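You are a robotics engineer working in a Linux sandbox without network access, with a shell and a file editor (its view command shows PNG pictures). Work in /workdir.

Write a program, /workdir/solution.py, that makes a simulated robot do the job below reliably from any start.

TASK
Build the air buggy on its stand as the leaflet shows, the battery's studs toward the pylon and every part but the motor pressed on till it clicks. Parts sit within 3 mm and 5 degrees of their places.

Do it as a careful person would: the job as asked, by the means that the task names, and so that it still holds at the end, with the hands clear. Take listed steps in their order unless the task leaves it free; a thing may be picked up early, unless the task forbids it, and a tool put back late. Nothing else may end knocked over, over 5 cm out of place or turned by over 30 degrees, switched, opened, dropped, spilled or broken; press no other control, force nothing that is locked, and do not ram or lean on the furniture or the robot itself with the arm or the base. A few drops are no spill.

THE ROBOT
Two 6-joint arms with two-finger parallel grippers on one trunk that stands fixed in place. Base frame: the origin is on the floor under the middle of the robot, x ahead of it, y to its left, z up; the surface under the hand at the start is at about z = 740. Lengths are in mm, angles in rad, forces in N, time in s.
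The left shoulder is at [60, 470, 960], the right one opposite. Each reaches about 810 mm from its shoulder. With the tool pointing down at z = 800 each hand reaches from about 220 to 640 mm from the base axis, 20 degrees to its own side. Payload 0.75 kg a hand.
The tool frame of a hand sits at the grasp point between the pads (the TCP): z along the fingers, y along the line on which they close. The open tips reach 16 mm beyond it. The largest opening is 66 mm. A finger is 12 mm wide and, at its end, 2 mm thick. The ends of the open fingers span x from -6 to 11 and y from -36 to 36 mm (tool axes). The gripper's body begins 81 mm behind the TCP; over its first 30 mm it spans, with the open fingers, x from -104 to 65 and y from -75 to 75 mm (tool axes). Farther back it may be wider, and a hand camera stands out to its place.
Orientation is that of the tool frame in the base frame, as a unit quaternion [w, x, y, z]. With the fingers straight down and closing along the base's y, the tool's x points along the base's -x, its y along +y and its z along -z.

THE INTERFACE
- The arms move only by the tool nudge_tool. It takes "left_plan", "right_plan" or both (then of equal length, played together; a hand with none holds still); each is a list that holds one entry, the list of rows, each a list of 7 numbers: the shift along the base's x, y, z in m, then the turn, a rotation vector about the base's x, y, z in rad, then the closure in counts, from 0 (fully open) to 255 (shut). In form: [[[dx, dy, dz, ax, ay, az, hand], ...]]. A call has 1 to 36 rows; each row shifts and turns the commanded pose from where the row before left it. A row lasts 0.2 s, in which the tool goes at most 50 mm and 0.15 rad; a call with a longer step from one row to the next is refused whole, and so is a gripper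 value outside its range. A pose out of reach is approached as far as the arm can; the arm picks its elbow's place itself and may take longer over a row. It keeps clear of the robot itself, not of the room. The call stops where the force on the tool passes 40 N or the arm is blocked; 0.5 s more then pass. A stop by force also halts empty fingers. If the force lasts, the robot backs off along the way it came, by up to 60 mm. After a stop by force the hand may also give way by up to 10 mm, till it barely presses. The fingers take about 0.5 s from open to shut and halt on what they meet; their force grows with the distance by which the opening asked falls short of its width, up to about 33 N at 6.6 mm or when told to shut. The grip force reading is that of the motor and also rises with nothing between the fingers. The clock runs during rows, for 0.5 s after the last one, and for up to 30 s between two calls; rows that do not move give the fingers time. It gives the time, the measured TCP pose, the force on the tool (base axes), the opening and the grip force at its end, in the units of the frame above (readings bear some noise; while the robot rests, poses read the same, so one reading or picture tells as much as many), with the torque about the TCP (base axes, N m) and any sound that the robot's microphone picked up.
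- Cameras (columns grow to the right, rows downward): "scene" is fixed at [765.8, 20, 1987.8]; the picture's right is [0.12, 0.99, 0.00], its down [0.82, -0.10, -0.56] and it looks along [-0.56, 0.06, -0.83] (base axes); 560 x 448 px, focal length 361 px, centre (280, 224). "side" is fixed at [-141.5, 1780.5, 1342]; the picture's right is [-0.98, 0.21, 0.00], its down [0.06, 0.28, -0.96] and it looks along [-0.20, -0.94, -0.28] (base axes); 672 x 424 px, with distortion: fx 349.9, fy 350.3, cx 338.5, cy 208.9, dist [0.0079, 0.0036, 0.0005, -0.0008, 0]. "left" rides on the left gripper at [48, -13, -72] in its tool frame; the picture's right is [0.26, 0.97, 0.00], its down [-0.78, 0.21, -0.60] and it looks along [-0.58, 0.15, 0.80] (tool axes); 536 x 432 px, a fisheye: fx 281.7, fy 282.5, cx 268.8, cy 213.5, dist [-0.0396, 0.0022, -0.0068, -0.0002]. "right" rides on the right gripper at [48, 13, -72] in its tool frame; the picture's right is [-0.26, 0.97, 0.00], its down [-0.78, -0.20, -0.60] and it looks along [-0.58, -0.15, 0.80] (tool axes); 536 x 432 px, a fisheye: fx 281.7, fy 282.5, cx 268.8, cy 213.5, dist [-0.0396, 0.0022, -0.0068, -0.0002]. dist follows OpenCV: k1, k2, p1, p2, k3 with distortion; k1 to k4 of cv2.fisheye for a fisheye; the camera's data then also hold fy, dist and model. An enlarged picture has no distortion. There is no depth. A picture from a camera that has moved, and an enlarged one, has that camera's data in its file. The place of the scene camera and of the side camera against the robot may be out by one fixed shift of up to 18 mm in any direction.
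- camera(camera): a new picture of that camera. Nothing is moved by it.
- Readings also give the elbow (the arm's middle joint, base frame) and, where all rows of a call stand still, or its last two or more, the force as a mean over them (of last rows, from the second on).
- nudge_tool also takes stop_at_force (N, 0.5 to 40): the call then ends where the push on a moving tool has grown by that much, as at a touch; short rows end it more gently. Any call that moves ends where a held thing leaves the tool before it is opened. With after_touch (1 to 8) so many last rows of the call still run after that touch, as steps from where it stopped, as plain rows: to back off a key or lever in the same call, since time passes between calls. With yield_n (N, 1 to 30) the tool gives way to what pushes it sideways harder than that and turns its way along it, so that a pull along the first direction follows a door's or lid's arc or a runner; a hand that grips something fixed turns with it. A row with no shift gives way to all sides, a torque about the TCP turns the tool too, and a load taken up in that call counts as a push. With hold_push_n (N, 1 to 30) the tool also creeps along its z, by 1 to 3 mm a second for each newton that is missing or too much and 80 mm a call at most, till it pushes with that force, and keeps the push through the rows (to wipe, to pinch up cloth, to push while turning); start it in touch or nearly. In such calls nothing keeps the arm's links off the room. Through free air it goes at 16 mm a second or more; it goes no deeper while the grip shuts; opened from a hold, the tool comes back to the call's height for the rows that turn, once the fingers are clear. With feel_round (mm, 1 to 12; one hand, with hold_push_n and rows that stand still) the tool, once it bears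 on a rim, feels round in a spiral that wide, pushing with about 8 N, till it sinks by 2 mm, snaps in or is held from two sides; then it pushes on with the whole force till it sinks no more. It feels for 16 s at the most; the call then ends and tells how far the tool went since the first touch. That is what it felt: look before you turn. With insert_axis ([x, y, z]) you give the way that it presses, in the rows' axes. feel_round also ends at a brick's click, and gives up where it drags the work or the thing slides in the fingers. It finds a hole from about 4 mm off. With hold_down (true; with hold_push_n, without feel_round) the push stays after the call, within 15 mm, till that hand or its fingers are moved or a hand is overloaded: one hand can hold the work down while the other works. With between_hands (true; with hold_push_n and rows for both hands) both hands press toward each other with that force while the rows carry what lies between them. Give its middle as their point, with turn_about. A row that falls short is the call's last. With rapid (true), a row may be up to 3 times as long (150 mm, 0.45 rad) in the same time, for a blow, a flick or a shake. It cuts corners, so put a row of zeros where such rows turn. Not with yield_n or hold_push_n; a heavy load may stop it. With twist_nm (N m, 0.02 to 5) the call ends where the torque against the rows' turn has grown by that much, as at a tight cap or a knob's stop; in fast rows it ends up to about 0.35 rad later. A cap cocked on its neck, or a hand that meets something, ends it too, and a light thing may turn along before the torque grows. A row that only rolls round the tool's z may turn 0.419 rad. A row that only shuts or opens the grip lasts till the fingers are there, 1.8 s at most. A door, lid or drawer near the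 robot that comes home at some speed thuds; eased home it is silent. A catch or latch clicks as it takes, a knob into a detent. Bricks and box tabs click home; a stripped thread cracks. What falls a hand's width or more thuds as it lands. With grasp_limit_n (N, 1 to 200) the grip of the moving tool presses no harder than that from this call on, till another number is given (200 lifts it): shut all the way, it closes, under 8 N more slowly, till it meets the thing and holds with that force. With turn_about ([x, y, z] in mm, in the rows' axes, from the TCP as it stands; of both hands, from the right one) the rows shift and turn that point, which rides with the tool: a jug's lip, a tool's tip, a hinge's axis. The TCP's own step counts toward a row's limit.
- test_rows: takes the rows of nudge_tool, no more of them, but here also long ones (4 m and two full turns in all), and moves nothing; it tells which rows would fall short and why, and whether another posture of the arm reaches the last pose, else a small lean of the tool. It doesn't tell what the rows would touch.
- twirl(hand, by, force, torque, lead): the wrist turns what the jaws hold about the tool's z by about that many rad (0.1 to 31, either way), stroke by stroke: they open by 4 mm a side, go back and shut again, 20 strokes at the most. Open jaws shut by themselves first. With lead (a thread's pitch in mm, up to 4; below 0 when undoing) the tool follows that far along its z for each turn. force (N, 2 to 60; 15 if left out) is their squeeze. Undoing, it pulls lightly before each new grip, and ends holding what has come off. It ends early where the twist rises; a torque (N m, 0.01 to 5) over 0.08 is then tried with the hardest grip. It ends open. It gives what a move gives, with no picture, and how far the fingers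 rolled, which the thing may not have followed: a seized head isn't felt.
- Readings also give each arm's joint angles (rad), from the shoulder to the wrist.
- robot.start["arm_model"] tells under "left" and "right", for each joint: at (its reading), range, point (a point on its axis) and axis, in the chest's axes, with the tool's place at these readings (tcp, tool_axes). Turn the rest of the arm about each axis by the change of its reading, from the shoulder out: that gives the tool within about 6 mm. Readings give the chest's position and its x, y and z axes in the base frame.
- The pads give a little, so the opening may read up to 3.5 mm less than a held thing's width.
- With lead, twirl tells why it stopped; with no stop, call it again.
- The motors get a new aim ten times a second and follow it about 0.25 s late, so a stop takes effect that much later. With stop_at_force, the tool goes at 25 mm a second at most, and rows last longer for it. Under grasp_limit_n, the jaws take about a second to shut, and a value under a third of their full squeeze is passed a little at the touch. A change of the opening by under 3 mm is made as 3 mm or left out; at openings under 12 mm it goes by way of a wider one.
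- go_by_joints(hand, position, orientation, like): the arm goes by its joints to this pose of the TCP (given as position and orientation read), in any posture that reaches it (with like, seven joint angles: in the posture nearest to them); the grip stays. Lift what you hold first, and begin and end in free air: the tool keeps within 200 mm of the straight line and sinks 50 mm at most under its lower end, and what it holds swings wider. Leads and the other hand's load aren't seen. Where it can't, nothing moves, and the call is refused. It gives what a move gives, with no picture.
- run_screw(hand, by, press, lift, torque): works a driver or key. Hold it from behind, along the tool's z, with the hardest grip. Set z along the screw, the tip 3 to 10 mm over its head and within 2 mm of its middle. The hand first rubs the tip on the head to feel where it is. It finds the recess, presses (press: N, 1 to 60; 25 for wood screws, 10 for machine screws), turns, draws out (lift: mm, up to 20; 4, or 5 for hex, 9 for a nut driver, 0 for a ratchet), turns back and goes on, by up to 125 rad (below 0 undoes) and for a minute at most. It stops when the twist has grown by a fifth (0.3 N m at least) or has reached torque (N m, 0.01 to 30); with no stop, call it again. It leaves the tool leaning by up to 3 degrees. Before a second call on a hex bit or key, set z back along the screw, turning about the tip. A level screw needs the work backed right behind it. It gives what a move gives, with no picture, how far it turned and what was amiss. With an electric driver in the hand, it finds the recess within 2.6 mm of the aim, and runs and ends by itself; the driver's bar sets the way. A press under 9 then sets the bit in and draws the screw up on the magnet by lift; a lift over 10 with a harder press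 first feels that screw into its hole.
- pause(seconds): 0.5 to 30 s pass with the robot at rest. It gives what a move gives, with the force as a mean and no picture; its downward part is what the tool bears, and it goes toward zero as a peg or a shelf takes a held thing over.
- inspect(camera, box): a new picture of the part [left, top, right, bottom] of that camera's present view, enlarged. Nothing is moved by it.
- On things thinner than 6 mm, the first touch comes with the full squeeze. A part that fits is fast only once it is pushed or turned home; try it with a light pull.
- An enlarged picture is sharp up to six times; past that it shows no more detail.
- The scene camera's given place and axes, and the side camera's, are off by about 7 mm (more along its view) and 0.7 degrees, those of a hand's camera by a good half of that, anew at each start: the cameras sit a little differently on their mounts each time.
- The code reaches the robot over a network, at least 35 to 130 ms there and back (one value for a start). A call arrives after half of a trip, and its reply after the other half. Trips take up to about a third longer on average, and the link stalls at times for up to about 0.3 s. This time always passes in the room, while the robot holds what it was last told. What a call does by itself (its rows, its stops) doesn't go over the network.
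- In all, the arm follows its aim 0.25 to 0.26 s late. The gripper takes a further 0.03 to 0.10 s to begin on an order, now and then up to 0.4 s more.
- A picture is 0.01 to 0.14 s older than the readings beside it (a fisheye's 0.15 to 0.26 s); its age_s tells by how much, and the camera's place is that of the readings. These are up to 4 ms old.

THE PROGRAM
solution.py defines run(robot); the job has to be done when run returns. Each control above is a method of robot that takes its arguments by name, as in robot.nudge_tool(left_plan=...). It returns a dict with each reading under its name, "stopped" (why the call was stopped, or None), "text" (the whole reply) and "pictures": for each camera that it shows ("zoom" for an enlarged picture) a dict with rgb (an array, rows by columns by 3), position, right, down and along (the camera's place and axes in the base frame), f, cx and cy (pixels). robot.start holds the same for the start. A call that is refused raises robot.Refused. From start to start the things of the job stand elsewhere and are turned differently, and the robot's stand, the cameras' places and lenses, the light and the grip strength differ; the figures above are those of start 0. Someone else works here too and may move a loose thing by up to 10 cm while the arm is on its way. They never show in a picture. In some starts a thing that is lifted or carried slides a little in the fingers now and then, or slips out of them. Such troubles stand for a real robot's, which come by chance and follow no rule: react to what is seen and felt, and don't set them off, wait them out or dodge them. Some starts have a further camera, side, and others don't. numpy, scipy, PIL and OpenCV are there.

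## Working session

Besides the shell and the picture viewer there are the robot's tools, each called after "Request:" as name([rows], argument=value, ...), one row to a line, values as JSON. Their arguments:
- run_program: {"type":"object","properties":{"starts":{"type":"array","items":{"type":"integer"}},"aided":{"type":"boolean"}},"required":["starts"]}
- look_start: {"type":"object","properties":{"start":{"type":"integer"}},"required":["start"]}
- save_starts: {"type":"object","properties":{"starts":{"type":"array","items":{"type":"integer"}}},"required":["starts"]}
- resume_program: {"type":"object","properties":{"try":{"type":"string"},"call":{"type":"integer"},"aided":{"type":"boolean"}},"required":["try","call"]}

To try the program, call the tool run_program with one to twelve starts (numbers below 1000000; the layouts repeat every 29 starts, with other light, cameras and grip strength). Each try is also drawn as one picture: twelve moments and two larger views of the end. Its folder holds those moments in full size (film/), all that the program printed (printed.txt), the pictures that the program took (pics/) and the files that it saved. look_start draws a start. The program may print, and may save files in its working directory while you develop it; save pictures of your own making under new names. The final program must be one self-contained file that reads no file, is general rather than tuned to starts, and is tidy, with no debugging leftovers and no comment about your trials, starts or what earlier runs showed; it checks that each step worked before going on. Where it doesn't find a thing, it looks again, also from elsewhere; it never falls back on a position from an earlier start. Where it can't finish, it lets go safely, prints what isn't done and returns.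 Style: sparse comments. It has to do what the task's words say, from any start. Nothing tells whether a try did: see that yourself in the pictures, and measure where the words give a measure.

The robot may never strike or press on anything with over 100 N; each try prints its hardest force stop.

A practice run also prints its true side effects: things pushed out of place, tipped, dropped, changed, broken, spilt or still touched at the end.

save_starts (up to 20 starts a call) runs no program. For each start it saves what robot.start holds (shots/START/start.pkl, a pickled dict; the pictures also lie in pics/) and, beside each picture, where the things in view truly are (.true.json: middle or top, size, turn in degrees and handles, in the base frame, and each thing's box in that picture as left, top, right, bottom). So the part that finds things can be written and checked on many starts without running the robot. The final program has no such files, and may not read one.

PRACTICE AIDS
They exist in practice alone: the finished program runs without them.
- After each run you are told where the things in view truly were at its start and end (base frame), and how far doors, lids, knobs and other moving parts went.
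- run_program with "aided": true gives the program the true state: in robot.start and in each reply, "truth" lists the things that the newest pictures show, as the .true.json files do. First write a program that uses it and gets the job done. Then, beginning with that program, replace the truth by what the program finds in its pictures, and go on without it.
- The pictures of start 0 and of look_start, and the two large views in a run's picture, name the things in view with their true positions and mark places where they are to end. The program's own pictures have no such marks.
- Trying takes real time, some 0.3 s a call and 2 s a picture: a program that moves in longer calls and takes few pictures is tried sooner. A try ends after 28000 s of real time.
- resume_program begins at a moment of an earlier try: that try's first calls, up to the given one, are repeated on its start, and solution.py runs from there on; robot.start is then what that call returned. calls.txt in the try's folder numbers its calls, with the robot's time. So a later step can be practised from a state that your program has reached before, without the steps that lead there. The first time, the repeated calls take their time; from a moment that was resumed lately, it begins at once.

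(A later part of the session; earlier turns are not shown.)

```bash
cd /workdir; ./lg2 053_start97 280 400 'try|plan|hub|chain' | cut -c1-150 | grep -v " in " | head -30; echo; ./lg2 053_start91 205 262 'try|plan|hub|chain' | cut -c1-150 | head -24; echo; ./lg2 053_start113 470 500 'try|plan|hub|chain' | cut -c1-150 | head -16
```

```text
[280 p161 473s] bear 7 -0.04 [0.07 -2.82 -1.05] [0.29 0.16 1.21] [-6.2 -1.9 -0.8]
[281 p161 474s] bear 10 -2.26 [0.07 -2.74 -0.81] [0.28 -0.19 2.04] [-9.4 -1.5 2.8]
[282 p161 476s] bear 13 -2.68 [0.06 -2.68 -0.65] [0.35 -0.24 2.61] [-17.8 2.3 2.5]
[283 p161 477s] TEXT heard: snap
[283 p161 477s] bear 16 -3.84 [0.05 -2.08 -0.78] [0.16 -0.43 2.8] [-18. -0.5 4.8]
[284 p161 480s] seated 1 -3.35 [0.05 -2.04 -0.32] [-0.13 -0.13 2.55] [-1.8 0.4 0.6]
[285 p161 482s] open 52.50 [48, 52, 57]
[292 p162 492s] buggy 0.80 [0.25 0.18 0.03 -0.08 -0.01 -1.27]
[294 p163 493s] part wheel 0.78 [0.22 0.11 0.15 0.18 -0.38 -0.01]
[294 p163 493s] CHECKPOINT 294 wheel
[294 p163 506s] do lP1
[301 p164 514s] part wheel 0.73 [0.32 -0.09 -0.12 0.24 0.04 0.04]
[306 p164 517s] shut 40.60 42 [0.04 0.33 -0.82 -0.15 -0.11 -0.2]
[315 p165 522s] review 0.76 [0.08 0.42 -0.1 -0.12 0.07 -1.34]
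[321 p167 526s] found wheel 0.83 [396.47 225.45 788.05] [0. -0. 1.]
[325 p168 528s] examine wheel [0.21] [396.34 225.73 787.68] [-0. 0. 1.]
[325 p168 539s] do lP15
[328 p169 542s] part wheel 0.72 [0.09 -0.06 -0.13 -0.11 0.12 0.16]
[334 p169 544s] shut 41.10 42 [-0.49 -0.09 0.5 -0.05 0.14 -0.12]
[338 p170 547s] part wheel 0.72 [-0.01 -0. 0.07 -0.06 0. 0.03]
[338 p170 550s] do lR11
[341 p172 554s] part wheel 0.74 [0.05 0.03 -0.49 0.09 0. -0.03]
[347 p172 559s] down [-0.16 0.46 -0.05 0.06 0.16 -0.06] [-1.5 1.1 6.6]
[348 p172 559s] open 52.50 [48, 52, 57]
[350 p172 562s] do rP15
[358 p173 569s] part wheel 0.85 [0.91 -0.7 0.27 -0.01 0.26 -0.03]
[370 p173 573s] shut 40.60 42 [0.12 0.52 1.94 0.16 -0.17 -0.25]
[374 p174 577s] part wheel 0.82 [-0.65 -0.06 0.77 0.11 0.09 0.04]
[374 p174 577s] do rS18
[377 p175 582s] buggy 0.75 [0.09 0.28 -0.15 -0.18 0.08 -1.2]

[210 p149 393s] steady right 30.00 [-1.48 -0.54 0.83 -0.53 -0.04 0.03] [0.1 -1.7 27.7]
[212 p150 395s] buggy 0.76 [0.43 0.12 0.01 -0.05 0.04 -0.02]
[214 p152 398s] part wheel 0.79 [-0.01 0.04 0.06 0. 0. -0.]
[215 p152 399s] in 14.48 [-0. -0.32 0.39] [-0.12 0.1 -0.14] [-1.9 0.3 0.9]
[216 p152 400s] in 14.17 [-0. 0.15 0.31] [-0.1 0.18 0.03] [3.7 -2.1 -0.7]
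[217 p152 401s] in 12.04 [0. -0.6 -0.05] [-0.09 -0.28 0.48] [1.8 -0.3 -0.1]
[218 p152 402s] in 11.41 [-0. 0.84 0.09] [-0.18 -0.5 0.01] [3.6 -1.9 -1.1]
[219 p152 403s] in 11.37 [-0. 0.71 0.56] [-0.1 -0.27 0.01] [7.5 -3.6 -0.3]
[220 p152 404s] in 10.90 [-0. 0.33 0.48] [-0.01 -0.1 0.13] [8.3 -3.4 -0.6]
[221 p152 405s] in 9.11 [0. -0.61 0.34] [-0.06 -0.22 -0.07] [7.6 -3.7 -1.]
[222 p152 406s] in 8.90 [0. -0.77 0.37] [-0.02 -0.1 0.16] [7.4 -3.4 -1.6]
[223 p152 407s] in 8.37 [-0. -0.82 0.67] [0. 0.14 0.07] [7.7 -2.9 -1.1]
[224 p152 409s] in 7.45 [-0. -0.73 0.76] [-0.05 0.11 0.11] [8.1 -3.2 -3.]
[225 p152 410s] in 6.94 [-0. -0.77 0.68] [-0.15 -0.12 -0.22] [8.2 -3.8 -2.]
[226 p152 411s] bear 4 7.02 [0. -0.75 0.45] [-0.01 0.09 -0.73] [8.9 -1.1 1.]
[227 p152 413s] bear 7 6.85 [-0. -0.35 0.49] [-0.01 0.52 -1.17] [10.9 0.1 0.6]
[228 p152 414s] bear 10 6.67 [-0. -0.03 0.6] [-0.16 0.56 -1.54] [9.7 2.3 1.8]
[229 p152 415s] bear 13 6.25 [-0. 0.17 0.58] [-0.25 0.44 -1.62] [12. 3.7 3.1]
[230 p152 417s] bear 16 5.40 [-0. 0.01 0.41] [-0.31 0.38 -1.74] [16.1 3.6 2.2]
[231 p152 419s] seated 0 3.74 [0. 1.07 -2.07] [-0.31 0.28 -0.81] [-6.1 3.2 1.6]
[235 p152 428s] TROUBLE the wheel did not go home
[240 p152 435s] do lS32
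[245 p153 444s] buggy 0.77 [-0.01 -0.06 0.05 -0.06 0.1 -1.35]
[247 p155 445s] part wheel 0.78 [0.05 0.02 0.12 0.03 1.89 -1.42]

[472 p205 686s] part battery 0.74 [-0.63 0. 0.52 -0.42 1.2 -0.09]
[472 p205 686s] do rS2
[475 p206 691s] buggy 0.75 [0.18 -0.21 0.11 -0.09 -0.12 1.29]
[477 p208 693s] part battery 0.78 [0.28 -1.99 -0.83 -3.14 -1.36 0.02]
[480 p209 697s] buggy 0.78 [0.61 0.53 0.1 -0.12 -0.03 0.95]
[482 p211 699s] part battery 0.72 [0.04 1.81 -2. 2.39 0.1 0.09]
[483 p211 701s] TROUBLE the battery did not go home
[488 p211 706s] do rS1
[491 p212 709s] buggy 0.78 [0.35 0.51 0.2 -0.06 -0.01 0.82]
[493 p214 711s] part battery 0.75 [-0. 0.02 -0.01 0.04 -0.01 0.04]
[496 p215 715s] buggy 0.77 [0.42 0.25 0.15 -0.1 -0.03 0.89]
[498 p217 718s] part battery 0.75 [-0.02 -0.02 -0. -0.05 0.01 -0.01]
[499 p217 719s] in 12.34 [0.4 -0.64 0.] [-0.09 0.08 0.22] [-1. -1.7 1.1]
[500 p217 719s] in 10.27 [0.59 -0.37 0.] [0.03 -0.03 0.22] [-0.5 0.1 1.5]
```

```bash
cd /workdir; for d in runs/034* runs/040* runs/041* runs/050* runs/053*; do grep -a "TROUBLE" $d/log.txt | sed -E 's/^\[([0-9]+) [^]]*\] TROUBLE /\1 /; s/the (left|right) arm was stopped: stopped in row [0-9]+ \((left|right) hand\)://; s/; the commanded.*//' | cut -c1-50 | head -4 | tr '\n' '|' | sed "s#^#${d#runs/}: #"; echo; done | grep -v '^$' | cut -c1-200
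```

```text
034_start38: 363 the wheel did not go home|
034_start40: 746 the fingers missed the bumper|785 the fingers missed the bumper|812 the bumper is not where it was|849 the bumper is not where it was|
034_start41: 364 the wheel did not go home|
034_start44: 727  the force on the tool passed its limit at 40 |1554 the fingers missed the bumper|1933 the left arm fell short|2263 the fingers missed the bumper|
034_start45: 657 the left hand has no room to hold the work|659 the left hand has no room to hold the work|661 the left hand has no room to hold the work|663 the left hand has no room to hold the work
034_start47: 273 the right arm finds no free way|950 the propeller did not go home|
034_start48: 924 the fingers missed the bumper|952 the fingers missed the bumper|1001 the fingers missed the bumper|1035 the fingers missed the bumper|
034_start51: 672 the left hand has no room to hold the work|674 the left hand has no room to hold the work|676 the left hand has no room to hold the work|678 the left hand has no room to hold the work
034_start54: 533 the cab is not where it was|658 the left hand has no room to hold the work|660 the left hand has no room to hold the work|662 the left hand has no room to hold the work|
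040_start56: 574 the cab is not where it was|849 the motor did not go home|870 the motor did not go home|
040_start57: 328 the right arm finds no free way|
040_start58: 800 the motor did not go home|
040_start59: 245 the wheel did not go home|368 the wheel did not go home|618 the battery is not where it was|
040_start61: 270 the left arm finds no free way|835 the motor did not go home|
040_start62: 243 the wheel did not go home|830 the motor did not go home|861 the motor did not go home|
040_start63: 277 the right arm finds no free way|678 the bumper did not go home|
040_start65: 943 the propeller did not go home|
040_start66: 355 the left arm finds no free way|366 the left arm finds no free way|377 the left arm finds no free way|517 the left arm finds no free way|
041_start68: 749 the bumper did not go home|
041_start71: 296 the wheel did not go home|915 the propeller did not go home|
041_start72: 915  the held thing left the tool|
041_start75: 508 the cab is not where it was|
050_start80: 657 the fingers missed the bumper|683 the bumper is not where it was|
050_start82: 526 the battery did not go home|
050_start84: 473 the wheel did not go home|496 the right arm fell short|521  the held thing left the tool|634  the held thing left the tool|
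050_start86: 824 the propeller is not where it was|
050_start89: 265  the held thing left the tool|886 the propeller is not where it was|
050_start90: 837 the motor does not sit in its place|
053_start113: 483 the battery did not go home|
053_start91: 235 the wheel did not go home|
053_start95: 599 the cab is not where it was|
053_start97: 307  the held thing left the tool|
053_start98: 553 the cab is not where it was|
```

Request:
run_program(starts=[124,153,119,141,120,130,131,140,133,134,136,118])

```text
start 124: the program ran to its end; ended at 2032 s after 1144 calls; force stops 0; side effects: none; picture: runs/054_start124/film.png
truly, at the start (base frame, mm): buggy motor middle [550.0, -280.0, 780.0], turned 0.0 degrees; buggy wheel middle [435.0, 127.0, 786.0], turned -90.0 degrees; buggy wheel middle [435.0, 51.0, 786.0], turned -90.0 degrees; buggy wheel middle [497.0, 127.0, 786.0], turned -90.0 degrees; buggy wheel middle [497.0, 51.0, 786.0], turned -90.0 degrees; motor pylon middle [620.0, -290.0, 791.0], turned -90.0 degrees; motor clamp middle [550.0, -365.0, 773.0], turned -90.0 degrees; buggy propeller middle [620.0, -370.0, 785.0], turned -90.0 degrees; purple block battery middle [475.0, -295.0, 774.0], turned -90.0 degrees; buggy cab middle [600.0, 90.0, 788.0], turned -90.0 degrees; roof beacon middle [485.0, -375.0, 783.0], turned -90.0 degrees; buggy switch middle [415.0, -290.0, 780.0], turned -90.0 degrees; buggy bumper middle [420.0, -365.0, 772.0], turned 0.0 degrees; rear right axle middle [498.0, -67.0, 787.0], turned to 0.0 degrees (shut 0.0, open 360.0); buggy chassis middle [530.0, -132.0, 795.0], turned -90.0 degrees; air buggy board middle [525.0, -125.0, 768.0], turned -90.0 degrees
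truly, at the end (base frame, mm): buggy motor middle [529.0, -59.0, 852.0], turned 0.0 degrees; buggy wheel middle [493.0, -68.0, 787.0], turned -90.0 degrees; buggy wheel middle [493.0, -184.0, 787.0], turned 90.0 degrees; buggy wheel middle [566.0, -68.0, 787.0], turned 90.0 degrees; buggy wheel middle [566.0, -184.0, 787.0], turned -90.0 degrees; motor pylon middle [530.0, -64.0, 824.0], turned -91.0 degrees; motor clamp middle [530.0, -64.0, 855.0], turned 90.0 degrees; buggy propeller middle [534.0, -42.0, 851.0], turned 0.0 degrees; purple block battery middle [530.0, -126.0, 806.0], turned -90.0 degrees; buggy cab middle [530.0, -126.0, 821.0], turned -90.0 degrees; roof beacon middle [530.0, -115.0, 851.0], turned 120.0 degrees; buggy switch middle [530.0, -180.0, 812.0], turned -89.0 degrees; buggy bumper middle [530.0, -215.0, 804.0], turned -90.0 degrees
truly, parts that move: rear right axle turns from 0 (shut) to 360 (open) degrees: 0 at the start, -1.1 to 13.6 on the way, 6.3 at the end; front right axle turns from 0 (shut) to 360 (open) degrees: 0 at the start, -9.8 to 0 on the way, -5.7 at the end; rear left axle turns from 0 (shut) to 360 (open) degrees: -0 at the start, -0 to 11.7 on the way, 5.9 at the end; front left axle turns from 0 (shut) to 360 (open) degrees: -0 at the start, -0 to 12.1 on the way, 9.7 at the end

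start 153: the program ran to its end; ended at 1925 s after 1066 calls; force stops 0; side effects: none; picture: runs/054_start153/film.png
truly, at the start (base frame, mm): buggy motor middle [550.0, -280.0, 780.0], turned 0.0 degrees; buggy wheel middle [435.0, 127.0, 786.0], turned -90.0 degrees; buggy wheel middle [435.0, 51.0, 786.0], turned -90.0 degrees; buggy wheel middle [497.0, 127.0, 786.0], turned -90.0 degrees; buggy wheel middle [497.0, 51.0, 786.0], turned -90.0 degrees; motor pylon middle [620.0, -290.0, 791.0], turned -90.0 degrees; motor clamp middle [550.0, -365.0, 773.0], turned -90.0 degrees; buggy propeller middle [620.0, -370.0, 785.0], turned -90.0 degrees; purple block battery middle [475.0, -295.0, 774.0], turned -90.0 degrees; buggy cab middle [600.0, 90.0, 788.0], turned -90.0 degrees; roof beacon middle [485.0, -375.0, 783.0], turned -90.0 degrees; buggy switch middle [415.0, -290.0, 780.0], turned -90.0 degrees; buggy bumper middle [420.0, -365.0, 772.0], turned 0.0 degrees; buggy chassis middle [530.0, -132.0, 795.0], turned -90.0 degrees; air buggy board middle [525.0, -125.0, 768.0], turned -90.0 degrees
truly, at the end (base frame, mm): buggy motor middle [531.0, -59.0, 852.0], turned -2.0 degrees; buggy wheel middle [495.0, -67.0, 787.0], turned -91.0 degrees; buggy wheel middle [493.0, -183.0, 787.0], turned 89.0 degrees; buggy wheel middle [568.0, -68.0, 787.0], turned 89.0 degrees; buggy wheel middle [566.0, -184.0, 787.0], turned -91.0 degrees; motor pylon middle [532.0, -64.0, 824.0], turned -92.0 degrees; motor clamp middle [532.0, -64.0, 855.0], turned -90.0 degrees; buggy propeller middle [537.0, -42.0, 852.0], turned -2.0 degrees; purple block battery middle [530.0, -126.0, 806.0], turned -90.0 degrees; buggy cab middle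 [530.0, -126.0, 821.0], turned -91.0 degrees; roof beacon middle [531.0, -115.0, 851.0], turned 166.0 degrees; buggy switch middle [529.0, -180.0, 812.0], turned -91.0 degrees; buggy bumper middle [528.0, -215.0, 804.0], turned -91.0 degrees
truly, parts that move: rear right axle turns from 0 (shut) to 360 (open) degrees: 0 at the start, -17 to 0 on the way, -16.3 at the end; front right axle turns from 0 (shut) to 360 (open) degrees: 0 at the start, -29 to 0 on the way, -27.1 at the end; rear left axle turns from 0 (shut) to 360 (open) degrees: -0 at the start, -16.6 to -0 on the way, -16.1 at the end; front left axle turns from 0 (shut) to 360 (open) degrees: -0 at the start, -0 to 9.9 on the way, 9.1 at the end

start 119: the program ran to its end; ended at 1791 s after 1001 calls; force stops 0; side effects: none; picture: runs/054_start119/film.png
truly, at the start (base frame, mm): buggy motor middle [500.0, -130.0, 780.0], turned 0.0 degrees; buggy wheel middle [385.0, 277.0, 786.0], turned -90.0 degrees; buggy wheel middle [385.0, 201.0, 786.0], turned -90.0 degrees; buggy wheel middle [447.0, 277.0, 786.0], turned -90.0 degrees; buggy wheel middle [447.0, 201.0, 786.0], turned -90.0 degrees; motor pylon middle [570.0, -140.0, 791.0], turned -90.0 degrees; motor clamp middle [500.0, -215.0, 773.0], turned -90.0 degrees; buggy propeller middle [570.0, -220.0, 785.0], turned -90.0 degrees; purple block battery middle [425.0, -145.0, 774.0], turned -90.0 degrees; buggy cab middle [550.0, 240.0, 788.0], turned -90.0 degrees; roof beacon middle [435.0, -225.0, 783.0], turned -90.0 degrees; buggy switch middle [365.0, -140.0, 780.0], turned -90.0 degrees; buggy bumper middle [370.0, -215.0, 772.0], turned 0.0 degrees; buggy chassis middle [480.0, 18.0, 795.0],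 turned -90.0 degrees; air buggy board middle [475.0, 25.0, 768.0], turned -90.0 degrees; front right axle middle [448.0, -33.0, 787.0], turned to 0.0 degrees (shut 0.0, open 360.0)
truly, at the end (base frame, mm): buggy motor middle [479.0, 91.0, 852.0], turned -1.0 degrees; buggy wheel middle [516.0, -34.0, 787.0], turned 90.0 degrees; buggy wheel middle [443.0, 82.0, 787.0], turned 90.0 degrees; buggy wheel middle [443.0, -34.0, 787.0], turned -90.0 degrees; buggy wheel middle [516.0, 82.0, 787.0], turned -90.0 degrees; motor pylon middle [480.0, 86.0, 824.0], turned -91.0 degrees; motor clamp middle [480.0, 86.0, 855.0], turned -90.0 degrees; buggy propeller middle [477.0, 109.0, 848.0], turned 179.0 degrees; purple block battery middle [480.0, 24.0, 806.0], turned -91.0 degrees; buggy cab middle [480.0, 24.0, 821.0], turned -90.0 degrees; roof beacon middle [480.0, 35.0, 851.0], turned 167.0 degrees; buggy switch middle [480.0, -30.0, 812.0], turned 91.0 degrees; buggy bumper middle [480.0, -65.0, 804.0], turned 90.0 degrees
truly, parts that move: front right axle turns from 0 (shut) to 360 (open) degrees: 0 at the start, -10.6 to 0 on the way, -10.6 at the end; front left axle turns from 0 (shut) to 360 (open) degrees: -0 at the start, -0 to 15.4 on the way, 11.3 at the end; rear right axle turns from 0 (shut) to 360 (open) degrees: 0 at the start, -7.4 to 0 on the way, -7.4 at the end; rear left axle turns from 0 (shut) to 360 (open) degrees: -0 at the start, -0.2 to 13.6 on the way, 12.4 at the end

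start 141: the program ran to its end; ended at 1852 s after 1043 calls; force stops 0; side effects: none; picture: runs/054_start141/film.png
truly, at the start (base frame, mm): buggy motor middle [500.0, -130.0, 780.0], turned 0.0 degrees; buggy wheel middle [385.0, 277.0, 786.0], turned -90.0 degrees; buggy wheel middle [385.0, 201.0, 786.0], turned -90.0 degrees; buggy wheel middle [447.0, 277.0, 786.0], turned -90.0 degrees; buggy wheel middle [447.0, 201.0, 786.0], turned -90.0 degrees; motor pylon middle [570.0, -140.0, 791.0], turned -90.0 degrees; motor clamp middle [500.0, -215.0, 773.0], turned -90.0 degrees; buggy propeller middle [570.0, -220.0, 785.0], turned -90.0 degrees; purple block battery middle [425.0, -145.0, 774.0], turned -90.0 degrees; buggy cab middle [550.0, 240.0, 788.0], turned -90.0 degrees; roof beacon middle [435.0, -225.0, 783.0], turned -90.0 degrees; buggy switch middle [365.0, -140.0, 780.0], turned -90.0 degrees; buggy bumper middle [370.0, -215.0, 772.0], turned 0.0 degrees; buggy chassis middle [480.0, 18.0, 795.0], turned -90.0 degrees; air buggy board middle [475.0, 25.0, 768.0], turned -90.0 degrees
truly, at the end (base frame, mm): buggy motor middle [480.0, 91.0, 852.0], turned 0.0 degrees; buggy wheel middle [517.0, -33.0, 787.0], turned 90.0 degrees; buggy wheel middle [444.0, 83.0, 787.0], turned 90.0 degrees; buggy wheel middle [444.0, -33.0, 787.0], turned -90.0 degrees; buggy wheel middle [517.0, 83.0, 787.0], turned -90.0 degrees; motor pylon middle [480.0, 87.0, 824.0], turned -90.0 degrees; motor clamp middle [480.0, 87.0, 855.0], turned -91.0 degrees; buggy propeller middle [478.0, 109.0, 847.0], turned -180.0 degrees; purple block battery middle [480.0, 25.0, 806.0], turned -91.0 degrees; buggy cab middle [480.0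, 25.0, 821.0], turned -90.0 degrees; roof beacon middle [480.0, 36.0, 851.0], turned 165.0 degrees; buggy switch middle [480.0, -29.0, 812.0], turned 90.0 degrees; buggy bumper middle [480.0, -64.0, 804.0], turned 90.0 degrees
truly, parts that move: front right axle turns from 0 (shut) to 360 (open) degrees: 0 at the start, -9 to 13.9 on the way, 13.4 at the end; front left axle turns from 0 (shut) to 360 (open) degrees: -0 at the start, -9.7 to 0.1 on the way, -6.5 at the end; rear right axle turns from 0 (shut) to 360 (open) degrees: 0 at the start, -6.7 to 6.3 on the way, -6.1 at the end; rear left axle turns from 0 (shut) to 360 (open) degrees: -0 at the start, -3.9 to 6 on the way, -3.5 at the end

start 120: the program ran to its end; ended at 1882 s after 1031 calls; force stops 0; side effects: none; picture: runs/054_start120/film.png
truly, at the start (base frame, mm): buggy motor middle [450.0, -80.0, 780.0], turned 0.0 degrees; buggy wheel middle [335.0, 327.0, 786.0], turned -90.0 degrees; buggy wheel middle [335.0, 251.0, 786.0], turned -90.0 degrees; buggy wheel middle [397.0, 327.0, 786.0], turned -90.0 degrees; buggy wheel middle [397.0, 251.0, 786.0], turned -90.0 degrees; motor pylon middle [520.0, -90.0, 791.0], turned -90.0 degrees; motor clamp middle [450.0, -165.0, 773.0], turned -90.0 degrees; buggy propeller middle [520.0, -170.0, 785.0], turned -90.0 degrees; purple block battery middle [375.0, -95.0, 774.0], turned -90.0 degrees; buggy cab middle [500.0, 290.0, 788.0], turned -90.0 degrees; roof beacon middle [385.0, -175.0, 783.0], turned -90.0 degrees; buggy switch middle [315.0, -90.0, 780.0], turned -90.0 degrees; buggy bumper middle [320.0, -165.0, 772.0], turned 0.0 degrees; rear right axle middle [398.0, 133.0, 787.0], turned to 0.0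 degrees (shut 0.0, open 360.0); buggy chassis middle [430.0, 69.0, 795.0], turned -90.0 degrees; front right axle middle [398.0, 17.0, 787.0], turned to 0.0 degrees (shut 0.0, open 360.0)
truly, at the end (base frame, mm): buggy motor middle [429.0, 141.0, 852.0], turned 0.0 degrees; buggy wheel middle [466.0, 16.0, 787.0], turned 90.0 degrees; buggy wheel middle [393.0, 16.0, 787.0], turned 90.0 degrees; buggy wheel middle [393.0, 132.0, 787.0], turned -90.0 degrees; buggy wheel middle [466.0, 132.0, 787.0], turned -90.0 degrees; motor pylon middle [429.0, 136.0, 824.0], turned -91.0 degrees; motor clamp middle [429.0, 136.0, 855.0], turned -91.0 degrees; buggy propeller middle [427.0, 158.0, 848.0], turned 180.0 degrees; purple block battery middle [429.0, 74.0, 806.0], turned -90.0 degrees; buggy cab middle [429.0, 74.0, 821.0], turned -90.0 degrees; roof beacon middle [429.0, 85.0, 851.0], turned 82.0 degrees; buggy switch middle [429.0, 20.0, 812.0], turned -90.0 degrees; buggy bumper middle [429.0, -15.0, 804.0], turned 90.0 degrees; rear right axle middle [397.0, 132.0, 787.0], turned to -3.4 degrees (shut 0.0, open 360.0); buggy chassis middle [429.0, 68.0, 795.0], turned -90.0 degrees
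truly, parts that move: rear right axle turns from 0 (shut) to 360 (open) degrees: 0 at the start, -3.6 to 8.5 on the way, -3.4 at the end; front right axle turns from 0 (shut) to 360 (open) degrees: 0 at the start, -33.6 to 0 on the way, -24.5 at the end; front left axle turns from 0 (shut) to 360 (open) degrees: -0 at the start, -28.3 to 0.1 on the way, -22.7 at the end; rear left axle turns from 0 (shut) to 360 (open) degrees: -0 at the start, -36.7 to 1.7 on the way, -36.2 at the end

start 130: the program ran to its end; ended at 1760 s after 990 calls; force stops 0; side effects: none; picture: runs/054_start130/film.png
truly, at the start (base frame, mm): buggy motor middle [450.0, -80.0, 780.0], turned 0.0 degrees; buggy wheel middle [335.0, 327.0, 786.0], turned -90.0 degrees; buggy wheel middle [335.0, 251.0, 786.0], turned -90.0 degrees; buggy wheel middle [397.0, 327.0, 786.0], turned -90.0 degrees; buggy wheel middle [397.0, 251.0, 786.0], turned -90.0 degrees; motor pylon middle [520.0, -90.0, 791.0], turned -90.0 degrees; motor clamp middle [450.0, -165.0, 773.0], turned -90.0 degrees; buggy propeller middle [520.0, -170.0, 785.0], turned -90.0 degrees; purple block battery middle [375.0, -95.0, 774.0], turned -90.0 degrees; buggy cab middle [500.0, 290.0, 788.0], turned -90.0 degrees; roof beacon middle [385.0, -175.0, 783.0], turned -90.0 degrees; buggy switch middle [315.0, -90.0, 780.0], turned -90.0 degrees; buggy bumper middle [320.0, -165.0, 772.0], turned 0.0 degrees; front right axle middle [398.0, 17.0, 787.0], turned to 0.0 degrees (shut 0.0, open 360.0); buggy chassis middle [430.0, 68.0, 795.0], turned -90.0 degrees; rear right axle middle [398.0, 133.0, 787.0], turned to 0.0 degrees (shut 0.0, open 360.0)
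truly, at the end (base frame, mm): buggy motor middle [430.0, 141.0, 852.0], turned -1.0 degrees; buggy wheel middle [466.0, 16.0, 787.0], turned 90.0 degrees; buggy wheel middle [393.0, 16.0, 787.0], turned 90.0 degrees; buggy wheel middle [393.0, 132.0, 787.0], turned -90.0 degrees; buggy wheel middle [466.0, 132.0, 787.0], turned -90.0 degrees; motor pylon middle [430.0, 136.0, 824.0], turned -91.0 degrees; motor clamp middle [430.0, 136.0, 855.0], turned -91.0 degrees; buggy propeller middle [427.0, 159.0, 856.0], turned 179.0 degrees; purple block battery middle [430.0, 74.0, 806.0], turned -91.0 degrees; buggy cab middle [430.0, 74.0, 821.0], turned -90.0 degrees; roof beacon middle [430.0, 85.0, 851.0], turned 118.0 degrees; buggy switch middle [430.0, 20.0, 812.0], turned -90.0 degrees; buggy bumper middle [429.0, -15.0, 804.0], turned 90.0 degrees; rear left axle middle [462.0, 132.0, 787.0], turned to -15.9 degrees (shut 0.0, open 360.0); buggy chassis middle [430.0, 68.0, 795.0], turned -90.0 degrees
truly, parts that move: front right axle turns from 0 (shut) to 360 (open) degrees: 0 at the start, -82.4 to 0 on the way, -82.2 at the end; rear right axle turns from 0 (shut) to 360 (open) degrees: 0 at the start, 0 to 6.6 on the way, 6.2 at the end; front left axle turns from 0 (shut) to 360 (open) degrees: -0 at the start, -2.6 to 6 on the way, 2.8 at the end; rear left axle turns from 0 (shut) to 360 (open) degrees: -0 at the start, -15.9 to -0 on the way, -15.9 at the end

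start 131: the program ran to its end; ended at 1819 s after 1034 calls; force stops 0; side effects: none; picture: runs/054_start131/film.png
truly, at the start (base frame, mm): buggy motor middle [450.0, -80.0, 780.0], turned 0.0 degrees; buggy wheel middle [335.0, 327.0, 786.0], turned -90.0 degrees; buggy wheel middle [335.0, 251.0, 786.0], turned -90.0 degrees; buggy wheel middle [397.0, 327.0, 786.0], turned -90.0 degrees; buggy wheel middle [397.0, 251.0, 786.0], turned -90.0 degrees; motor pylon middle [520.0, -90.0, 791.0], turned -90.0 degrees; motor clamp middle [450.0, -165.0, 773.0], turned -90.0 degrees; buggy propeller middle [520.0, -170.0, 785.0], turned -90.0 degrees; purple block battery middle [375.0, -95.0, 774.0], turned -90.0 degrees; buggy cab middle [500.0, 290.0, 788.0], turned -90.0 degrees; roof beacon middle [385.0, -175.0, 783.0], turned -90.0 degrees; buggy switch middle [315.0, -90.0, 780.0], turned -90.0 degrees; buggy bumper middle [320.0, -165.0, 772.0], turned 0.0 degrees; front right axle middle [398.0, 17.0, 787.0], turned to 0.0 degrees (shut 0.0, open 360.0); buggy chassis middle [430.0, 68.0, 795.0], turned -90.0 degrees; air buggy board middle [425.0, 75.0, 768.0], turned -90.0 degrees
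truly, at the end (base frame, mm): buggy motor middle [430.0, 141.0, 852.0], turned -1.0 degrees; buggy wheel middle [466.0, 16.0, 787.0], turned 90.0 degrees; buggy wheel middle [393.0, 16.0, 787.0], turned 90.0 degrees; buggy wheel middle [393.0, 132.0, 787.0], turned -90.0 degrees; buggy wheel middle [466.0, 132.0, 787.0], turned -90.0 degrees; motor pylon middle [430.0, 136.0, 824.0], turned -91.0 degrees; motor clamp middle [430.0, 136.0, 855.0], turned -90.0 degrees; buggy propeller middle [428.0, 158.0, 847.0], turned 180.0 degrees; purple block battery middle [430.0, 74.0, 806.0], turned -90.0 degrees; buggy cab middle [430.0, 74.0, 821.0], turned -90.0 degrees; roof beacon middle [430.0, 85.0, 851.0], turned 132.0 degrees; buggy switch middle [429.0, 20.0, 812.0], turned -90.0 degrees; buggy bumper middle [429.0, -15.0, 804.0], turned 90.0 degrees; buggy chassis middle [430.0, 68.0, 795.0], turned -90.0 degrees
truly, parts that move: front right axle turns from 0 (shut) to 360 (open) degrees: 0 at the start, 0 to 6.3 on the way, 4 at the end; rear right axle turns from 0 (shut) to 360 (open) degrees: 0 at the start, -10.5 to 0 on the way, -10 at the end; front left axle turns from 0 (shut) to 360 (open) degrees: -0 at the start, -0 to 24.5 on the way, 20.1 at the end; rear left axle turns from 0 (shut) to 360 (open) degrees: -0 at the start, -0 to 9.1 on the way, 7.6 at the end

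start 140: the program ran to its end; ended at 1643 s after 941 calls; force stops 0; side effects: none; picture: runs/054_start140/film.png
truly, at the start (base frame, mm): buggy motor middle [450.0, -80.0, 780.0], turned 0.0 degrees; buggy wheel middle [335.0, 327.0, 786.0], turned -90.0 degrees; buggy wheel middle [335.0, 251.0, 786.0], turned -90.0 degrees; buggy wheel middle [397.0, 327.0, 786.0], turned -90.0 degrees; buggy wheel middle [397.0, 251.0, 786.0], turned -90.0 degrees; motor pylon middle [520.0, -90.0, 791.0], turned -90.0 degrees; motor clamp middle [450.0, -165.0, 773.0], turned -90.0 degrees; buggy propeller middle [520.0, -170.0, 785.0], turned -90.0 degrees; purple block battery middle [375.0, -95.0, 774.0], turned -90.0 degrees; buggy cab middle [500.0, 290.0, 788.0], turned -90.0 degrees; roof beacon middle [385.0, -175.0, 783.0], turned -90.0 degrees; buggy switch middle [315.0, -90.0, 780.0], turned -90.0 degrees; buggy bumper middle [320.0, -165.0, 772.0], turned 0.0 degrees; front right axle middle [398.0, 17.0, 787.0], turned to 0.0 degrees (shut 0.0, open 360.0); rear right axle middle [398.0, 133.0, 787.0], turned to 0.0 degrees (shut 0.0, open 360.0); buggy chassis middle [430.0, 68.0, 795.0], turned -90.0 degrees
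truly, at the end (base frame, mm): buggy motor middle [431.0, 141.0, 852.0], turned -1.0 degrees; buggy wheel middle [394.0, 133.0, 787.0], turned -91.0 degrees; buggy wheel middle [392.0, 17.0, 787.0], turned 89.0 degrees; buggy wheel middle [466.0, 16.0, 787.0], turned 89.0 degrees; buggy wheel middle [467.0, 132.0, 787.0], turned -91.0 degrees; motor pylon middle [431.0, 137.0, 824.0], turned -91.0 degrees; motor clamp middle [431.0, 137.0, 855.0], turned -90.0 degrees; buggy propeller middle [429.0, 159.0, 848.0], turned 179.0 degrees; purple block battery middle [430.0, 75.0, 806.0], turned -92.0 degrees; buggy cab middle [430.0, 75.0, 821.0], turned -91.0 degrees; roof beacon middle [430.0, 86.0, 851.0], turned 147.0 degrees; buggy switch middle [429.0, 21.0, 812.0], turned -91.0 degrees; buggy bumper middle [429.0, -14.0, 804.0], turned 89.0 degrees; buggy chassis middle [430.0, 68.0, 795.0], turned -91.0 degrees
truly, parts that move: front right axle turns from 0 (shut) to 360 (open) degrees: 0 at the start, -16.3 to 1 on the way, -13.1 at the end; rear right axle turns from 0 (shut) to 360 (open) degrees: 0 at the start, -1.3 to 4.2 on the way, -0.9 at the end; front left axle turns from 0 (shut) to 360 (open) degrees: -0 at the start, -23.1 to 1 on the way, -22.1 at the end; rear left axle turns from 0 (shut) to 360 (open) degrees: -0 at the start, -0 to 8.9 on the way, 7.4 at the end

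start 133: the program ran to its end; ended at 1919 s after 1093 calls; force stops 0; side effects: none; picture: runs/054_start133/film.png
truly, at the start (base frame, mm): buggy motor middle [500.0, -280.0, 780.0], turned 0.0 degrees; buggy wheel middle [385.0, 127.0, 786.0], turned -90.0 degrees; buggy wheel middle [385.0, 51.0, 786.0], turned -90.0 degrees; buggy wheel middle [447.0, 127.0, 786.0], turned -90.0 degrees; buggy wheel middle [447.0, 51.0, 786.0], turned -90.0 degrees; motor pylon middle [570.0, -290.0, 791.0], turned -90.0 degrees; motor clamp middle [500.0, -365.0, 773.0], turned -90.0 degrees; buggy propeller middle [570.0, -370.0, 785.0], turned -90.0 degrees; purple block battery middle [425.0, -295.0, 774.0], turned -90.0 degrees; buggy cab middle [550.0, 90.0, 788.0], turned -90.0 degrees; roof beacon middle [435.0, -375.0, 783.0], turned -90.0 degrees; buggy switch middle [365.0, -290.0, 780.0], turned -90.0 degrees; buggy bumper middle [370.0, -365.0, 772.0], turned 0.0 degrees; buggy chassis middle [480.0, -132.0, 795.0], turned -90.0 degrees; air buggy board middle [475.0, -125.0, 768.0], turned -90.0 degrees; front right axle middle [448.0, -183.0, 787.0], turned to 0.0 degrees (shut 0.0, open 360.0)
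truly, at the end (base frame, mm): buggy motor middle [501.0, -312.0, 782.0], turned 0.0 degrees; buggy wheel middle [443.0, -183.0, 787.0], turned -91.0 degrees; buggy wheel middle [516.0, -184.0, 787.0], turned -91.0 degrees; buggy wheel middle [444.0, -67.0, 787.0], turned -91.0 degrees; buggy wheel middle [518.0, -68.0, 787.0], turned -91.0 degrees; motor pylon middle [481.0, -64.0, 824.0], turned -91.0 degrees; motor clamp middle [500.0, -366.0, 773.0], turned -90.0 degrees; buggy propeller middle [570.0, -370.0, 785.0], turned -90.0 degrees; purple block battery middle [480.0, -126.0, 806.0], turned -91.0 degrees; buggy cab middle [480.0, -126.0, 821.0], turned -91.0 degrees; roof beacon middle [435.0, -376.0, 783.0], turned -90.0 degrees; buggy switch middle [479.0, -180.0, 812.0], turned -90.0 degrees; buggy bumper middle [479.0, -215.0, 804.0], turned -91.0 degrees; front right axle middle [447.0, -183.0, 787.0], turned to -3.5 degrees (shut 0.0, open 360.0); front left axle middle [512.0, -184.0, 787.0], turned to 2.5 degrees (shut 0.0, open 360.0); buggy chassis middle [480.0, -132.0, 795.0], turned -91.0 degrees
truly, parts that move: front right axle turns from 0 (shut) to 360 (open) degrees: 0 at the start, -5.9 to 0.3 on the way, -3.5 at the end; rear right axle turns from 0 (shut) to 360 (open) degrees: 0 at the start, -5.2 to 2.2 on the way, 1.9 at the end; front left axle turns from 0 (shut) to 360 (open) degrees: -0 at the start, -3.2 to 3.3 on the way, 2.5 at the end; rear left axle turns from 0 (shut) to 360 (open) degrees: -0 at the start, -1.1 to 28.9 on the way, 18.9 at the end
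Stopped because the motor is not to be seen. Not fitted: motor, clamp, propeller, beacon

start 134: the program ran to its end; ended at 1770 s after 977 calls; force stops 0; side effects: none; picture: runs/054_start134/film.png
truly, at the start (base frame, mm): buggy motor middle [500.0, -280.0, 780.0], turned 0.0 degrees; buggy wheel middle [385.0, 127.0, 786.0], turned -90.0 degrees; buggy wheel middle [385.0, 51.0, 786.0], turned -90.0 degrees; buggy wheel middle [447.0, 127.0, 786.0], turned -90.0 degrees; buggy wheel middle [447.0, 51.0, 786.0], turned -90.0 degrees; motor pylon middle [570.0, -290.0, 791.0], turned -90.0 degrees; motor clamp middle [500.0, -365.0, 773.0], turned -90.0 degrees; buggy propeller middle [570.0, -370.0, 785.0], turned -90.0 degrees; purple block battery middle [425.0, -295.0, 774.0], turned -90.0 degrees; buggy cab middle [550.0, 90.0, 788.0], turned -90.0 degrees; roof beacon middle [435.0, -375.0, 783.0], turned -90.0 degrees; buggy switch middle [365.0, -290.0, 780.0], turned -90.0 degrees; buggy bumper middle [370.0, -365.0, 772.0], turned 0.0 degrees; rear right axle middle [448.0, -67.0, 787.0], turned to 0.0 degrees (shut 0.0, open 360.0); buggy chassis middle [480.0, -132.0, 795.0], turned -90.0 degrees; air buggy board middle [475.0, -125.0, 768.0], turned -90.0 degrees
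truly, at the end (base frame, mm): buggy motor middle [479.0, -60.0, 852.0], turned 0.0 degrees; buggy wheel middle [443.0, -68.0, 787.0], turned -90.0 degrees; buggy wheel middle [516.0, -184.0, 787.0], turned -90.0 degrees; buggy wheel middle [516.0, -68.0, 787.0], turned 90.0 degrees; buggy wheel middle [443.0, -184.0, 787.0], turned 90.0 degrees; motor pylon middle [480.0, -64.0, 824.0], turned -90.0 degrees; motor clamp middle [480.0, -64.0, 855.0], turned 90.0 degrees; buggy propeller middle [477.0, -42.0, 848.0], turned -180.0 degrees; purple block battery middle [480.0, -126.0, 806.0], turned -90.0 degrees; buggy cab middle [480.0, -126.0, 821.0], turned -90.0 degrees; roof beacon middle [480.0, -115.0, 851.0], turned -135.0 degrees; buggy switch middle [480.0, -180.0, 812.0], turned -89.0 degrees; buggy bumper middle [480.0, -215.0, 804.0], turned -90.0 degrees; buggy chassis middle [480.0, -133.0, 795.0], turned -90.0 degrees
truly, parts that move: rear right axle turns from 0 (shut) to 360 (open) degrees: 0 at the start, -11.4 to 0 on the way, -5.2 at the end; front right axle turns from 0 (shut) to 360 (open) degrees: 0 at the start, 0 to 19.5 on the way, 16.1 at the end; front left axle turns from 0 (shut) to 360 (open) degrees: -0 at the start, -3.9 to 3 on the way, 3 at the end; rear left axle turns from 0 (shut) to 360 (open) degrees: -0 at the start, -0 to 15.2 on the way, 14.5 at the end

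start 136: the program ran to its end; ended at 1887 s after 971 calls; force stops 1, the hardest at 48 N; side effects: none; picture: runs/054_start136/film.png
truly, at the start (base frame, mm): buggy motor middle [500.0, -180.0, 780.0], turned 0.0 degrees; buggy wheel middle [385.0, 227.0, 786.0], turned -90.0 degrees; buggy wheel middle [385.0, 151.0, 786.0], turned -90.0 degrees; buggy wheel middle [447.0, 227.0, 786.0], turned -90.0 degrees; buggy wheel middle [447.0, 151.0, 786.0], turned -90.0 degrees; motor pylon middle [570.0, -190.0, 791.0], turned -90.0 degrees; motor clamp middle [500.0, -265.0, 773.0], turned -90.0 degrees; buggy propeller middle [570.0, -270.0, 785.0], turned -90.0 degrees; purple block battery middle [425.0, -195.0, 774.0], turned -90.0 degrees; buggy cab middle [550.0, 190.0, 788.0], turned -90.0 degrees; roof beacon middle [435.0, -275.0, 783.0], turned -90.0 degrees; buggy switch middle [365.0, -190.0, 780.0], turned -90.0 degrees; buggy bumper middle [370.0, -265.0, 772.0], turned 0.0 degrees; buggy chassis middle [480.0, -32.0, 795.0], turned -90.0 degrees; front right axle middle [448.0, -83.0, 787.0], turned to 0.0 degrees (shut 0.0, open 360.0); air buggy board middle [475.0, -25.0, 768.0], turned -90.0 degrees
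truly, at the end (base frame, mm): buggy motor middle [495.0, -202.0, 780.0], turned 1.0 degrees; buggy wheel middle [356.0, -35.0, 786.0], turned 36.0 degrees; buggy wheel middle [542.0, -70.0, 799.0], turned 117.0 degrees; buggy wheel middle [425.0, 0.0, 786.0], turned -63.0 degrees; buggy wheel middle [490.0, 33.0, 786.0], turned 116.0 degrees; motor pylon middle [565.0, -211.0, 791.0], turned -89.0 degrees; motor clamp middle [496.0, -286.0, 773.0], turned -89.0 degrees; buggy propeller middle [566.0, -291.0, 785.0], turned -89.0 degrees; purple block battery middle [421.0, -217.0, 774.0], turned -90.0 degrees; buggy cab middle [540.0, 170.0, 788.0], turned -89.0 degrees; roof beacon middle [431.0, -298.0, 783.0], turned -89.0 degrees; buggy switch middle [360.0, -214.0, 780.0], turned -89.0 degrees; buggy bumper middle [366.0, -287.0, 772.0], turned 1.0 degrees; front right axle middle [481.0, -101.0, 799.0], turned to -92.1 degrees (shut 0.0, open 360.0)
truly, parts that move: front right axle turns from 0 (shut) to 360 (open) degrees: 0 at the start, -92.1 to 5.5 on the way, -92.1 at the end; rear right axle turns from 0 (shut) to 360 (open) degrees: 0 at the start, 0 to 11.8 on the way, 10.6 at the end; rear left axle turns from 0 (shut) to 360 (open) degrees: -0 at the start, -0 to 16.8 on the way, 14.6 at the end; front left axle turns from 0 (shut) to 360 (open) degrees: -0 at the start, -0 to 10.7 on the way, 10.7 at the end
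Stopped because the wheel did not go home. Not fitted: wheel, battery, cab, switch, bumper, pylon, motor, clamp, propeller, beacon

start 118: the program ran to its end; ended at 1668 s after 949 calls; force stops 0; side effects: none; picture: runs/054_start118/film.png
truly, at the start (base frame, mm): buggy motor middle [450.0, -280.0, 780.0], turned 0.0 degrees; buggy wheel middle [335.0, 127.0, 786.0], turned -90.0 degrees; buggy wheel middle [335.0, 51.0, 786.0], turned -90.0 degrees; buggy wheel middle [397.0, 127.0, 786.0], turned -90.0 degrees; buggy wheel middle [397.0, 51.0, 786.0], turned -90.0 degrees; motor pylon middle [520.0, -290.0, 791.0], turned -90.0 degrees; motor clamp middle [450.0, -365.0, 773.0], turned -90.0 degrees; buggy propeller middle [520.0, -370.0, 785.0], turned -90.0 degrees; purple block battery middle [375.0, -295.0, 774.0], turned -90.0 degrees; buggy cab middle [500.0, 90.0, 788.0], turned -90.0 degrees; roof beacon middle [385.0, -375.0, 783.0], turned -90.0 degrees; buggy switch middle [315.0, -290.0, 780.0], turned -90.0 degrees; buggy bumper middle [320.0, -365.0, 772.0], turned 0.0 degrees; rear right axle middle [398.0, -67.0, 787.0], turned to 0.0 degrees (shut 0.0, open 360.0); buggy chassis middle [430.0, -132.0, 795.0], turned -90.0 degrees; front right axle middle [398.0, -183.0, 787.0], turned to 0.0 degrees (shut 0.0, open 360.0)
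truly, at the end (base frame, mm): buggy motor middle [429.0, -60.0, 852.0], turned 0.0 degrees; buggy wheel middle [466.0, -68.0, 787.0], turned 90.0 degrees; buggy wheel middle [466.0, -184.0, 787.0], turned -90.0 degrees; buggy wheel middle [393.0, -68.0, 787.0], turned -90.0 degrees; buggy wheel middle [393.0, -184.0, 787.0], turned 90.0 degrees; motor pylon middle [430.0, -64.0, 824.0], turned -90.0 degrees; motor clamp middle [430.0, -64.0, 855.0], turned -90.0 degrees; buggy propeller middle [426.0, -42.0, 847.0], turned 180.0 degrees; purple block battery middle [430.0, -126.0, 806.0], turned -89.0 degrees; buggy cab middle [430.0, -126.0, 821.0], turned -90.0 degrees; roof beacon middle [430.0, -115.0, 851.0], turned -57.0 degrees; buggy switch middle [430.0, -180.0, 812.0], turned -89.0 degrees; buggy bumper middle [430.0, -215.0, 804.0], turned -90.0 degrees; front right axle middle [397.0, -184.0, 787.0], turned to -5.4 degrees (shut 0.0, open 360.0); buggy chassis middle [430.0, -133.0, 795.0], turned -90.0 degrees; air buggy board middle [425.0, -125.0, 768.0], turned -90.0 degrees
truly, parts that move: rear right axle turns from 0 (shut) to 360 (open) degrees: 0 at the start, -5.1 to 4.1 on the way, -4.3 at the end; front right axle turns from 0 (shut) to 360 (open) degrees: 0 at the start, -8.6 to 0 on the way, -5.4 at the end; rear left axle turns from 0 (shut) to 360 (open) degrees: -0 at the start, -0 to 17 on the way, 15.9 at the end; front left axle turns from 0 (shut) to 360 (open) degrees: -0 at the start, -0 to 3.2 on the way, 1.5 at the end
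```

```bash
cd /workdir; grep -a -n "CHECKPOINT" runs/054_start133/log.txt | tail -2; ./lg2 054_start133 700 1100 'chain|hub' | sed -n '/CHECKPOINT.*motor/,$p' | cut -c1-140 | head -32
```

```text
396:[739 p241 1050s] CHECKPOINT 739 pylon
425:[783 p251 1100s] CHECKPOINT 783 motor
[783 p251 1100s] CHECKPOINT 783 motor
[783 p251 1101s] plan motor 3.24
[783 p251 1101s] do rP20
[788 p252 1105s] part motor 0.69 [0.15 -0.73 0.82 -0.29 0.62 0.13]
[799 p252 1110s] shut 17.80 20 [-0.05 -0.55 -0.53 -0.05 -0.23 -0.29]
[800 p252 1111s] TEXT stopped in row 10 (right hand): the held thing left the tool; the commanded pose is now the measured on
[800 p252 1111s] TROUBLE the right arm was stopped: stopped in row 10 (right hand): the held thing left the tool; the command
[808 p253 1121s] review 0.77 [0.28 -0.77 -0.02 -0.07 -0.17 -0.85]
[830 p256 1137s] try motor 0 24 0.24 [692.73 -195.45 754.1] [0.01 -0.01 1.] 0.03 -8.29
[830 p259 1138s] try motor 1 144 0.27 [684.93 -198.54 748.11] [-0.87 -0. 0.5] 0.00 0.06
[830 p262 1149s] try motor 2 1522 0.31 [675.35 -228.81 804.58] [-0.72 -0.55 0.42] 2.07 -51.66
[832 p265 1152s] try motor 0 24 0.38 [717.06 -278.58 754.29] [0. 0.06 1.] 0.07 -7.85
[832 p268 1153s] try motor 1 144 0.52 [708.51 -281.32 760.75] [0. -1. 0.07] 19.55 -0.55
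[832 p271 1160s] try motor 2 1522 0.35 [677.77 -306.55 832.62] [0.56 -0.71 0.42] 0.01 -78.07
[834 p274 1163s] try motor 0 24 0.36 [717.64 -278.36 753.02] [0.01 -0.07 1.] 0.08 -6.54
[834 p277 1164s] try motor 1 144 0.32 [722.94 -277.93 748.24] [-0.86 0. 0.5] 0.07 -0.11
[834 p280 1174s] try motor 2 1522 0.33 [681.32 -310.55 826.93] [0.53 -0.82 0.22] 0.30 -70.21
[836 p283 1176s] try motor 0 24 0.22 [702.44 -130.89 753.68] [-0. 0.01 1.] 1.02 -7.89
[836 p286 1177s] try motor 1 144 0.25 [689.98 -129.28 748.18] [-0.87 0. 0.49] 0.00 -0.01
[836 p289 1183s] try motor 2 1522 0.34 [670.48 -165.19 798.47] [0.69 0.72 -0.03] 0.01 -44.89
[850 p292 1191s] try motor 0 24 0.24 [731.86 -300.4 753.9] [-0.03 -0.01 1.] 0.00 -7.97
[850 p295 1192s] try motor 1 144 0.30 [737.39 -295.29 748.83] [0.88 0.01 0.48] 0.00 -0.60
[850 p298 1199s] try motor 2 1522 0.49 [658.87 -357.42 832.74] [0.7 -0.69 0.17] 0.00 -78.62
[864 p301 1209s] try motor 0 24 0.38 [703.42 -136.49 754.81] [-0.18 -0.33 0.93] 0.00 -4.67
[864 p304 1210s] try motor 1 144 0.32 [689.93 -140.96 758.49] [0.06 -0.84 -0.54] 0.00 -1.27
[864 p307 1221s] try motor 2 1522 0.30 [658.91 -150.77 796.3] [0.56 0.76 0.32] 0.00 -42.63
[866 p310 1223s] try motor 0 24 0.30 [697.61 -201.26 754.44] [0. 0.01 1.] 0.26 -8.64
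[866 p313 1224s] try motor 1 144 0.35 [674.03 -199.56 759.45] [0.02 -1. 0.] 0.00 0.75
[868 p316 1226s] try motor 0 24 0.25 [746.88 -129.23 752.22] [0. 0.02 1.] 1.24 -6.32
[868 p319 1226s] try motor 1 144 0.27 [770.01 -125.08 749.05] [0.86 0.01 0.51] 1.13 -0.85
[868 p322 1232s] try motor 2 1522 0.29 [680. -152.06 833.06] [0.51 -0.83 -0.2] 0.01 -75.98
[870 p325 1236s] try motor 0 24 0.25 [749.46 -146.37 753.41] [-0.01 0.01 1.] 1.39 -7.62
```

```bash
cd /workdir; grep -a "CHECKPOINT\|TROUBLE\|TEXT" runs/054_start136/log.txt | cut -c1-170 | head -24
```

```text
[161 p131 324s] CHECKPOINT 161 wheel
[228 p143 407s] TEXT heard: snap
[239 p145 422s] CHECKPOINT 239 wheel
[288 p153 519s] TEXT heard: snap
[299 p155 536s] CHECKPOINT 299 wheel
[363 p163 609s] TEXT heard: snap
[374 p165 624s] CHECKPOINT 374 wheel
[465 p177 768s] TEXT stops so far: 1 | stopped in row 4 (right hand): the arm was blocked (hand on something outside); the commanded pose is now the measured one
[470 p177 777s] TROUBLE the wheel did not go home
[484 p179 818s] TROUBLE the buggy is not where it was
[550 p190 929s] TROUBLE the wheel did not go home
[566 p192 968s] TROUBLE no hand can get at the buggy
[568 p192 970s] TROUBLE no hand can get at the buggy
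[570 p192 971s] TROUBLE no hand can get at the buggy
[675 p202 1094s] TROUBLE the wheel did not go home
[779 p211 1240s] TROUBLE the wheel did not go home
[911 p224 1433s] TROUBLE the wheel did not go home
[944 p236 1493s] TEXT stops so far: 2, the hardest at 48 N | stopped in row 2 (right hand): the force on the tool passed its limit at 48 N (the readings are from after th
[949 p236 1498s] TROUBLE the wheel did not go home
```

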